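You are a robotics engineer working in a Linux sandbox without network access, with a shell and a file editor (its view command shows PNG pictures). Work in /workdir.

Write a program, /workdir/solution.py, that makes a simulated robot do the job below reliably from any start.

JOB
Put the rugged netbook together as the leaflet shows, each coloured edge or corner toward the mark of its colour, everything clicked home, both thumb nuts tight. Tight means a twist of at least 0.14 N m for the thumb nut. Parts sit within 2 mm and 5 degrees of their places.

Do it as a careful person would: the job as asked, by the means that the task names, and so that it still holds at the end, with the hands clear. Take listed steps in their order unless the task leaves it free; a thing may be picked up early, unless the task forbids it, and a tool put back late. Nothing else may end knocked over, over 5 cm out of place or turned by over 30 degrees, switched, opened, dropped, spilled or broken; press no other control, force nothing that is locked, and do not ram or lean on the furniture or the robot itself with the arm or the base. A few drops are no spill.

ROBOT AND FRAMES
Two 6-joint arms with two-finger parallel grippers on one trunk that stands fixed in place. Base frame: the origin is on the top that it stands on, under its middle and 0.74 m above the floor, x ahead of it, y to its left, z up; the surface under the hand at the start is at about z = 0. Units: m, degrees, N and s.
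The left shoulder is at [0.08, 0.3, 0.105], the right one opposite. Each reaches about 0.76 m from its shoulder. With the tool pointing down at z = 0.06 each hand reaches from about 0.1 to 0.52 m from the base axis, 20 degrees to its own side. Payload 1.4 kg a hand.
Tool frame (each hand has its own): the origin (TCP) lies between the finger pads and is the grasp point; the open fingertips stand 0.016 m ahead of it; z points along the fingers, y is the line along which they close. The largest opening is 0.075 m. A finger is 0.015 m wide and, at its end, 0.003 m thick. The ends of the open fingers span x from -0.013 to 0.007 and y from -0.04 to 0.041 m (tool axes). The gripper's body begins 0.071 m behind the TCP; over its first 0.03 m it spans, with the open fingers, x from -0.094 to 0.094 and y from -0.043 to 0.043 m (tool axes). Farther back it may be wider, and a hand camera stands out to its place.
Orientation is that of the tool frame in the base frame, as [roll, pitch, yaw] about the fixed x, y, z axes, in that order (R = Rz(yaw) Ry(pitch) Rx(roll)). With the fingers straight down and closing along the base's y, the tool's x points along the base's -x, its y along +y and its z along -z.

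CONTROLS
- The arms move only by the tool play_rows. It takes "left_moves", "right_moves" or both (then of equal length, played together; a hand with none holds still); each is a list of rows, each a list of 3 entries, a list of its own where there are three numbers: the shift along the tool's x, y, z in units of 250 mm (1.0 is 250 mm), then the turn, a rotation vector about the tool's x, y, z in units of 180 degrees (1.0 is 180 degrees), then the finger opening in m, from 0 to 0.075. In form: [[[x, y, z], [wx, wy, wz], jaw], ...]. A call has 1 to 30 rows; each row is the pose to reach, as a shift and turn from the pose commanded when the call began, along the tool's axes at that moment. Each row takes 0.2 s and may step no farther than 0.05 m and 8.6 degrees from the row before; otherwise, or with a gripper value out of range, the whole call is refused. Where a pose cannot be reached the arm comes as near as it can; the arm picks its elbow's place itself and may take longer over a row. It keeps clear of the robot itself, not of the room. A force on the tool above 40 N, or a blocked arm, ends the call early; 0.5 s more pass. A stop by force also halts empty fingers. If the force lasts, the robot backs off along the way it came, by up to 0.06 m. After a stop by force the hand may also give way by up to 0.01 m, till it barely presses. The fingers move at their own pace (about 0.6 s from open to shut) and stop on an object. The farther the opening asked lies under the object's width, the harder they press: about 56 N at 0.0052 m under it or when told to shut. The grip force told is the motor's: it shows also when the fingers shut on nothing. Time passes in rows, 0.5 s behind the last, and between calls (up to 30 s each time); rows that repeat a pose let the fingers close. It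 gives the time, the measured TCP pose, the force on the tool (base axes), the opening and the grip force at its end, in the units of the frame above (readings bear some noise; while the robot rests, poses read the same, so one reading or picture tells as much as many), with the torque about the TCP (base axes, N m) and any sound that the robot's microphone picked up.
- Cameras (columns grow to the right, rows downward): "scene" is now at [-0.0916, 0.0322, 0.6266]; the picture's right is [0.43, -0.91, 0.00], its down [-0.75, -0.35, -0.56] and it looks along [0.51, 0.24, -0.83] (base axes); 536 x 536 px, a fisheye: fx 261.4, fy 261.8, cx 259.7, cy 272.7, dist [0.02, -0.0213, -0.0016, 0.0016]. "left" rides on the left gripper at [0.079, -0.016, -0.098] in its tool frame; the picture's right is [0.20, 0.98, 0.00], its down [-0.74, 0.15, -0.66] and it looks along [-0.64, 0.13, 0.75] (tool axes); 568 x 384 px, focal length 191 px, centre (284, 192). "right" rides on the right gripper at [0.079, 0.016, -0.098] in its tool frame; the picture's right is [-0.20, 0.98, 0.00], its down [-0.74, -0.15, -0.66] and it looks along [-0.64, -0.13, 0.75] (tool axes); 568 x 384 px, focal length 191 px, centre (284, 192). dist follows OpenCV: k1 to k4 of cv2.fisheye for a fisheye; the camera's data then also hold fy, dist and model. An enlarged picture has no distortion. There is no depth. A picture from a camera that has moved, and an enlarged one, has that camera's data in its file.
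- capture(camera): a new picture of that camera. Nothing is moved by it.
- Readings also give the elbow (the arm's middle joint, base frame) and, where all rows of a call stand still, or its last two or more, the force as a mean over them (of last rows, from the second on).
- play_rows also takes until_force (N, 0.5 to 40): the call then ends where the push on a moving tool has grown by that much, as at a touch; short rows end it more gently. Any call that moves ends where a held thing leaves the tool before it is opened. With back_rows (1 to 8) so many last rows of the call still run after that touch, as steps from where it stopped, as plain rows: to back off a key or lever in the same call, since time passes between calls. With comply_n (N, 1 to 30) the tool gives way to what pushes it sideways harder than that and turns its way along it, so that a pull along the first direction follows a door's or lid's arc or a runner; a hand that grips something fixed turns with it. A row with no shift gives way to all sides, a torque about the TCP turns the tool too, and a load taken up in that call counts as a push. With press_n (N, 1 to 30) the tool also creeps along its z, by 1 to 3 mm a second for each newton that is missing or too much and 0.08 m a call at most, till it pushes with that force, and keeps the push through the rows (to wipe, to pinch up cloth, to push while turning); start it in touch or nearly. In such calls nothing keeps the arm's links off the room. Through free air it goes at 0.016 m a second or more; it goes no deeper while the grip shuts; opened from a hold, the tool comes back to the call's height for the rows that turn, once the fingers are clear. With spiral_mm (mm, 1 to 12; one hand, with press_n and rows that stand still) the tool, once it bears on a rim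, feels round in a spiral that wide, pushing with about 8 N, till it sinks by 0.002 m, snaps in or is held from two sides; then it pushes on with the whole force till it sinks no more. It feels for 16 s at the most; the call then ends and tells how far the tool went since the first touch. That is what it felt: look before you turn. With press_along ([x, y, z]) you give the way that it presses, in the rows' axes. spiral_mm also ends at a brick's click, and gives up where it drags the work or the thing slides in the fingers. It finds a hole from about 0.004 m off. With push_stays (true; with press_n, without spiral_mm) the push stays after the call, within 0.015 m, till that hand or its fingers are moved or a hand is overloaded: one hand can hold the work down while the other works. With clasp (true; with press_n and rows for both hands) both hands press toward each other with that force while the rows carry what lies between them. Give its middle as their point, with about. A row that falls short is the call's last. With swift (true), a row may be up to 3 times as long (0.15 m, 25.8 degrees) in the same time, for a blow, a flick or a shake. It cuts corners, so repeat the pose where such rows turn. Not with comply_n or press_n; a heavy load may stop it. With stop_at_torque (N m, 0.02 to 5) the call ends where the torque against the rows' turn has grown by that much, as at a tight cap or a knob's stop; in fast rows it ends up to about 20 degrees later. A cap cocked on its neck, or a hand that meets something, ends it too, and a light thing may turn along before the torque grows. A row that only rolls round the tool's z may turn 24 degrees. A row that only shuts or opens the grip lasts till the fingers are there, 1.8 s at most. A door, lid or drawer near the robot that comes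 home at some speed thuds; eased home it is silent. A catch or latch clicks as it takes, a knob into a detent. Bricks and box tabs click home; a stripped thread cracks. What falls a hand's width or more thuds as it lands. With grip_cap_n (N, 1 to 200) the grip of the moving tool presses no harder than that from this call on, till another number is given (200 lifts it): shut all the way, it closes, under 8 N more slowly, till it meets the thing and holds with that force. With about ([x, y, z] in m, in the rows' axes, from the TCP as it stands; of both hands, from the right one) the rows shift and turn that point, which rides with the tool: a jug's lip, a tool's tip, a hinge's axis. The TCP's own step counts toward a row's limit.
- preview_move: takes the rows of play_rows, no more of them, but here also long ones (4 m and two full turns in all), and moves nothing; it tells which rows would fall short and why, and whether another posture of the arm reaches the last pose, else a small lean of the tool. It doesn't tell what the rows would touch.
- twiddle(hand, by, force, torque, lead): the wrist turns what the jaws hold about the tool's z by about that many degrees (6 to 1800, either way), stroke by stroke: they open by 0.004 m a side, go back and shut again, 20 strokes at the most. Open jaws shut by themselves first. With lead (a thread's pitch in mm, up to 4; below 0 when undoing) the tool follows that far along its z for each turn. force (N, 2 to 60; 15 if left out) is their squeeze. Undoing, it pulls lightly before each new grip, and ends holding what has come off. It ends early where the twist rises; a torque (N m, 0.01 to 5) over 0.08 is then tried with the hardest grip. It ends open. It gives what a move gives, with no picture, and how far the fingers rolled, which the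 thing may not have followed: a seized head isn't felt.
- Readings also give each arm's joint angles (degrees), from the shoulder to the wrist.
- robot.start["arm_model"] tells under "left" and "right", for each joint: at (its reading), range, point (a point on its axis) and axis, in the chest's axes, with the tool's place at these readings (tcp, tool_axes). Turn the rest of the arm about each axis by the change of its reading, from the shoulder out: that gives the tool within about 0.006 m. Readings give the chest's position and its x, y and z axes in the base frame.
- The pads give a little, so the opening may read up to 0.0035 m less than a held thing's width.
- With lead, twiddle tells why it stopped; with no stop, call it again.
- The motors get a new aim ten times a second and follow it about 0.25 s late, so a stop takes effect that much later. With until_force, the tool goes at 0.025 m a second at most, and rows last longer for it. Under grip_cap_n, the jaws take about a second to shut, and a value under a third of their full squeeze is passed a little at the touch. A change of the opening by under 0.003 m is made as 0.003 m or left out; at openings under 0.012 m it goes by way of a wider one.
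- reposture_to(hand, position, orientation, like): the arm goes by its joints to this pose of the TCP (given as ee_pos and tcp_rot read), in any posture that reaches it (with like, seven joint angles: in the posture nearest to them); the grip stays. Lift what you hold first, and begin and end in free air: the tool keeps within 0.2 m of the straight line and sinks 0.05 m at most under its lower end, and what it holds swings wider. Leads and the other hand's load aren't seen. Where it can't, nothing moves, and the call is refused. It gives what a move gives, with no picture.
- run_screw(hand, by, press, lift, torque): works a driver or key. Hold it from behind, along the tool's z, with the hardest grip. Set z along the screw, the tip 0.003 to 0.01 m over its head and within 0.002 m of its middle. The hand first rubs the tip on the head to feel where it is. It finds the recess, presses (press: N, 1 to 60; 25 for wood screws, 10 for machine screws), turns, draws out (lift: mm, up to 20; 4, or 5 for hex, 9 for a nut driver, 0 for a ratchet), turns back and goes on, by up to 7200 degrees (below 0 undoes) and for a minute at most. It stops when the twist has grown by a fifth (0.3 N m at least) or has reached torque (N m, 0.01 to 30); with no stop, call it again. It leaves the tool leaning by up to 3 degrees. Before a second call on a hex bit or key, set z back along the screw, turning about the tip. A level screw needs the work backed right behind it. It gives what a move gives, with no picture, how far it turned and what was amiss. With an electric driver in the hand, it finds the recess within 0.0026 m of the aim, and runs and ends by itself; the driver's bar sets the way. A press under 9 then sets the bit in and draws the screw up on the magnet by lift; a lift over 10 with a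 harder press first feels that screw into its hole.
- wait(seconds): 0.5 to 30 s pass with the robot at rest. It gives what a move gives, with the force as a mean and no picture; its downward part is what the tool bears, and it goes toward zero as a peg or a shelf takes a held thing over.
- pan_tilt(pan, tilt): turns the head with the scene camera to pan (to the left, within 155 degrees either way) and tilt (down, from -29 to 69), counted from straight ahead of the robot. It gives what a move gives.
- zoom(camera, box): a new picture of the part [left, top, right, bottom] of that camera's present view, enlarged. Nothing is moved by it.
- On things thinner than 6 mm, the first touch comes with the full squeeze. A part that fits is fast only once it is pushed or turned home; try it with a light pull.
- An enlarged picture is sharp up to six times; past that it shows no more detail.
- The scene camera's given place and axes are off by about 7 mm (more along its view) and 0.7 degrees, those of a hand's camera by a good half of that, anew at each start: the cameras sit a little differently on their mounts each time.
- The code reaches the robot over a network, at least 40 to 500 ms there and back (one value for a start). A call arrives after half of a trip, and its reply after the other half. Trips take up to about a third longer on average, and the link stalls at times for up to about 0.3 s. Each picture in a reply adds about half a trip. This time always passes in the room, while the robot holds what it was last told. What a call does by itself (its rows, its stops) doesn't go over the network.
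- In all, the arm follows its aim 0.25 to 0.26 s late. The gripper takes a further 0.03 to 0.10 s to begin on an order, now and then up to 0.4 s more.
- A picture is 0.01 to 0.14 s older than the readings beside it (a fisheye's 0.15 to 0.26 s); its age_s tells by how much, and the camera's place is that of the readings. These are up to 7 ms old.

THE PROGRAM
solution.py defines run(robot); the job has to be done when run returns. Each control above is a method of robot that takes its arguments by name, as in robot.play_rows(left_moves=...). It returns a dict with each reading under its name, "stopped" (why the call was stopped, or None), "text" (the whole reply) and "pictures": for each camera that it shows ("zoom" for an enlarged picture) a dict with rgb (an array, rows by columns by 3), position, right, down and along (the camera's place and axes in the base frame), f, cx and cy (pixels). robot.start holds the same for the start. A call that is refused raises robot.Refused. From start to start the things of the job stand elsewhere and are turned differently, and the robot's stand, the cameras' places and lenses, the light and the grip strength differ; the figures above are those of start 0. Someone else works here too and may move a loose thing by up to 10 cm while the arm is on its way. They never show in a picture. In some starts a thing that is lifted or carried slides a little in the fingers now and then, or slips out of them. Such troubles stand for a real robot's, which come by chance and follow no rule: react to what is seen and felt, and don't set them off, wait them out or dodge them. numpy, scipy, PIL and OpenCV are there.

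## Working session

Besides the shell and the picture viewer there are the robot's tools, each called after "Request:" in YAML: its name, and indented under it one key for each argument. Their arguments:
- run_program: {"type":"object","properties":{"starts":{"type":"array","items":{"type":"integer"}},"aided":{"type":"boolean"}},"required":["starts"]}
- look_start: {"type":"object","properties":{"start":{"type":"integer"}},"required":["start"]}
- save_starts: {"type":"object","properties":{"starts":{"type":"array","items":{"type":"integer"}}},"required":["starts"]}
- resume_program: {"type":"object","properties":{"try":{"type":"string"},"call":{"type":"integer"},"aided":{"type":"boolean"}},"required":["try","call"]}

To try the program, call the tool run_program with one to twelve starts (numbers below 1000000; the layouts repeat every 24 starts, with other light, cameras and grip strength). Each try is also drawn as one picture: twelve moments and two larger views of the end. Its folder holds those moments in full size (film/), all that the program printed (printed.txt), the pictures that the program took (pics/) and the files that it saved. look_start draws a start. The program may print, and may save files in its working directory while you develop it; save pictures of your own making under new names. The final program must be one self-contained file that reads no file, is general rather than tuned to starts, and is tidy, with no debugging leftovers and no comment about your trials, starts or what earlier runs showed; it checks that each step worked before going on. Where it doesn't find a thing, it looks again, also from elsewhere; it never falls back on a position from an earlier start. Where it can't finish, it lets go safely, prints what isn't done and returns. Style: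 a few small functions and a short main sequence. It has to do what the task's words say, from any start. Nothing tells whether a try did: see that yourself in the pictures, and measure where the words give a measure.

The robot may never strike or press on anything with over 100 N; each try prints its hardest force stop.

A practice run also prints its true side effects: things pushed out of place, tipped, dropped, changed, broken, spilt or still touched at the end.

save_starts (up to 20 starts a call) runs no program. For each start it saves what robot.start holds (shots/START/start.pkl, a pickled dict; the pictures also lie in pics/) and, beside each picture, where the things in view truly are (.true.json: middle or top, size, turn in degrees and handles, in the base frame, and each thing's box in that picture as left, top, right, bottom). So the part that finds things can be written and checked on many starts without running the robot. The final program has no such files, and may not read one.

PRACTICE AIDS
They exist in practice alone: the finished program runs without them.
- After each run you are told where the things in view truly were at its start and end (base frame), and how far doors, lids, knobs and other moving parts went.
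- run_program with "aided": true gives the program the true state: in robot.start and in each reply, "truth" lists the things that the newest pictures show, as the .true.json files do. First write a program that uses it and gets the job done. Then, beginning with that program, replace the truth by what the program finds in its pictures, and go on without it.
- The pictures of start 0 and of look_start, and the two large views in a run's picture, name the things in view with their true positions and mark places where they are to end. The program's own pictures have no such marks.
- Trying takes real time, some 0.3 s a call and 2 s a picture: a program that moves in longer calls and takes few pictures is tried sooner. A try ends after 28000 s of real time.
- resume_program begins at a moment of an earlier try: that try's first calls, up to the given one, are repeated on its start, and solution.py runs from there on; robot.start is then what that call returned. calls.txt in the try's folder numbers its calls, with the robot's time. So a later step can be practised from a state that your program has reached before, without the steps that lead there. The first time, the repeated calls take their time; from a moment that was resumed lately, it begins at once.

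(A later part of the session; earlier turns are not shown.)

View /workdir/runs/038_start48/film.png

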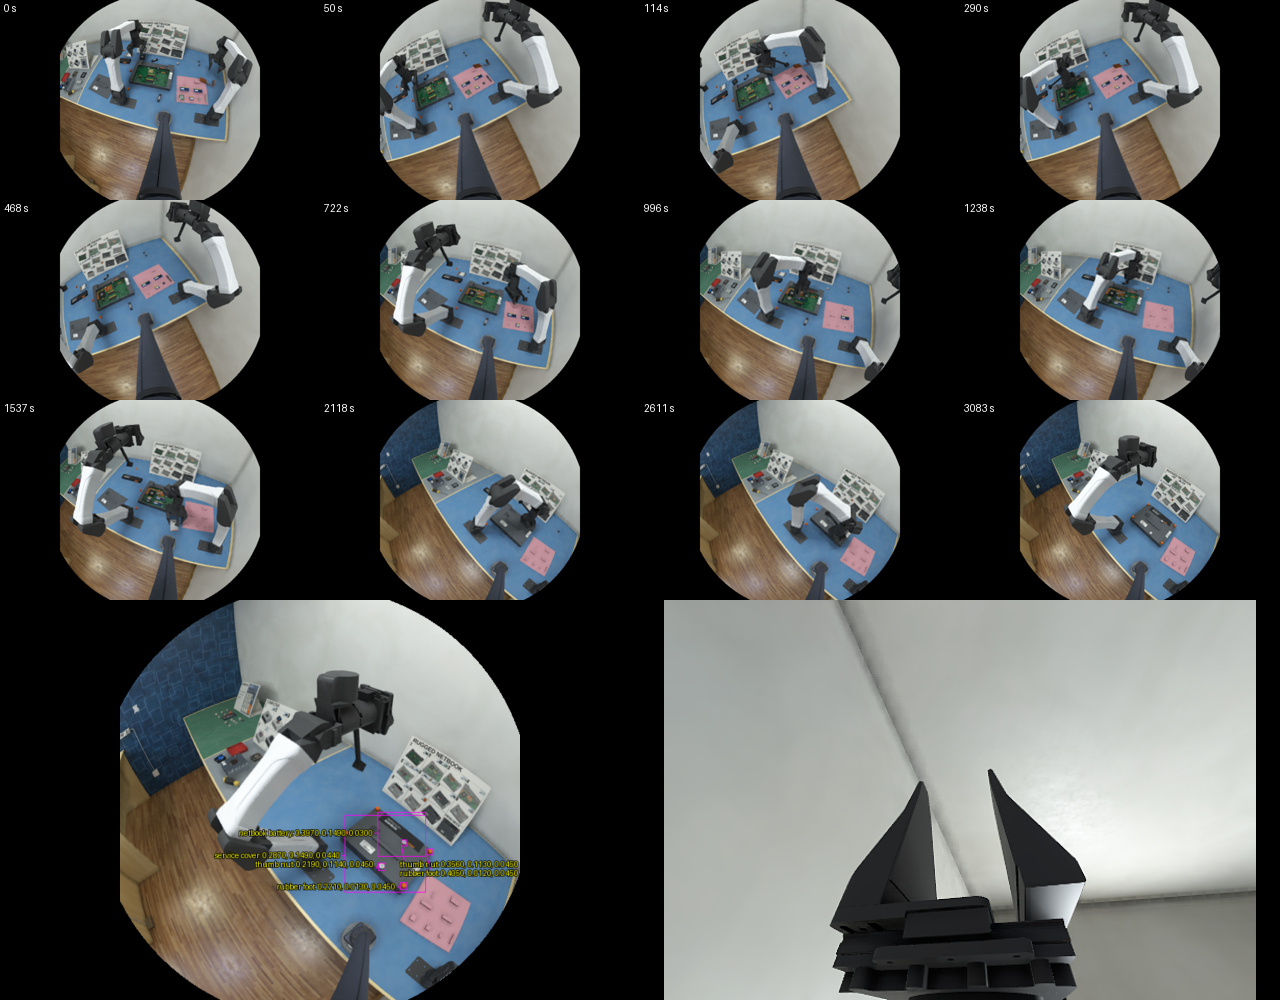

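View /workdir/tmp/m0.png

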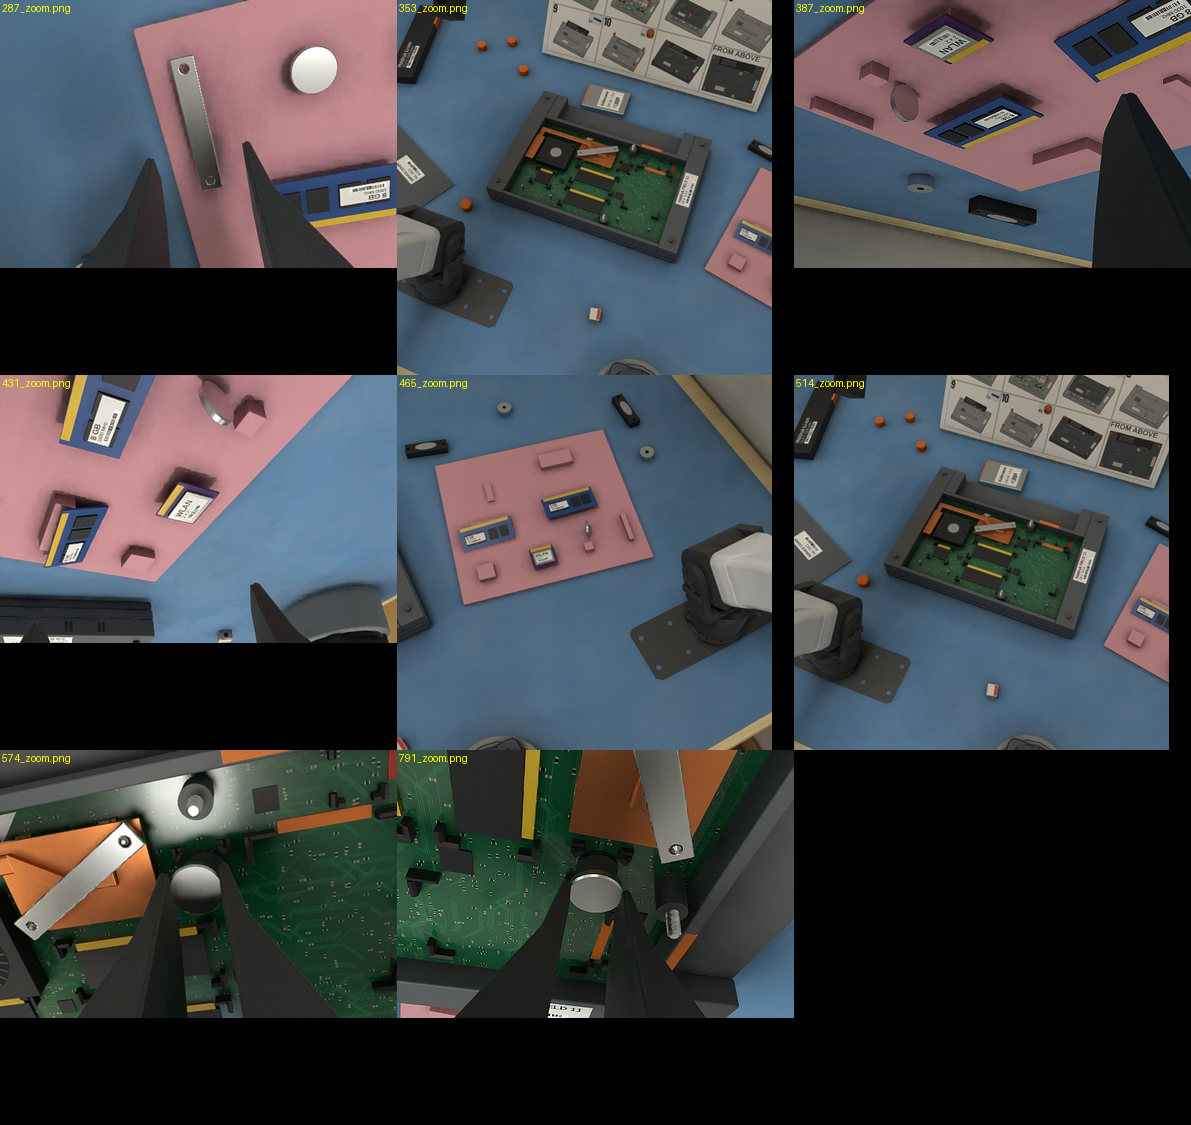

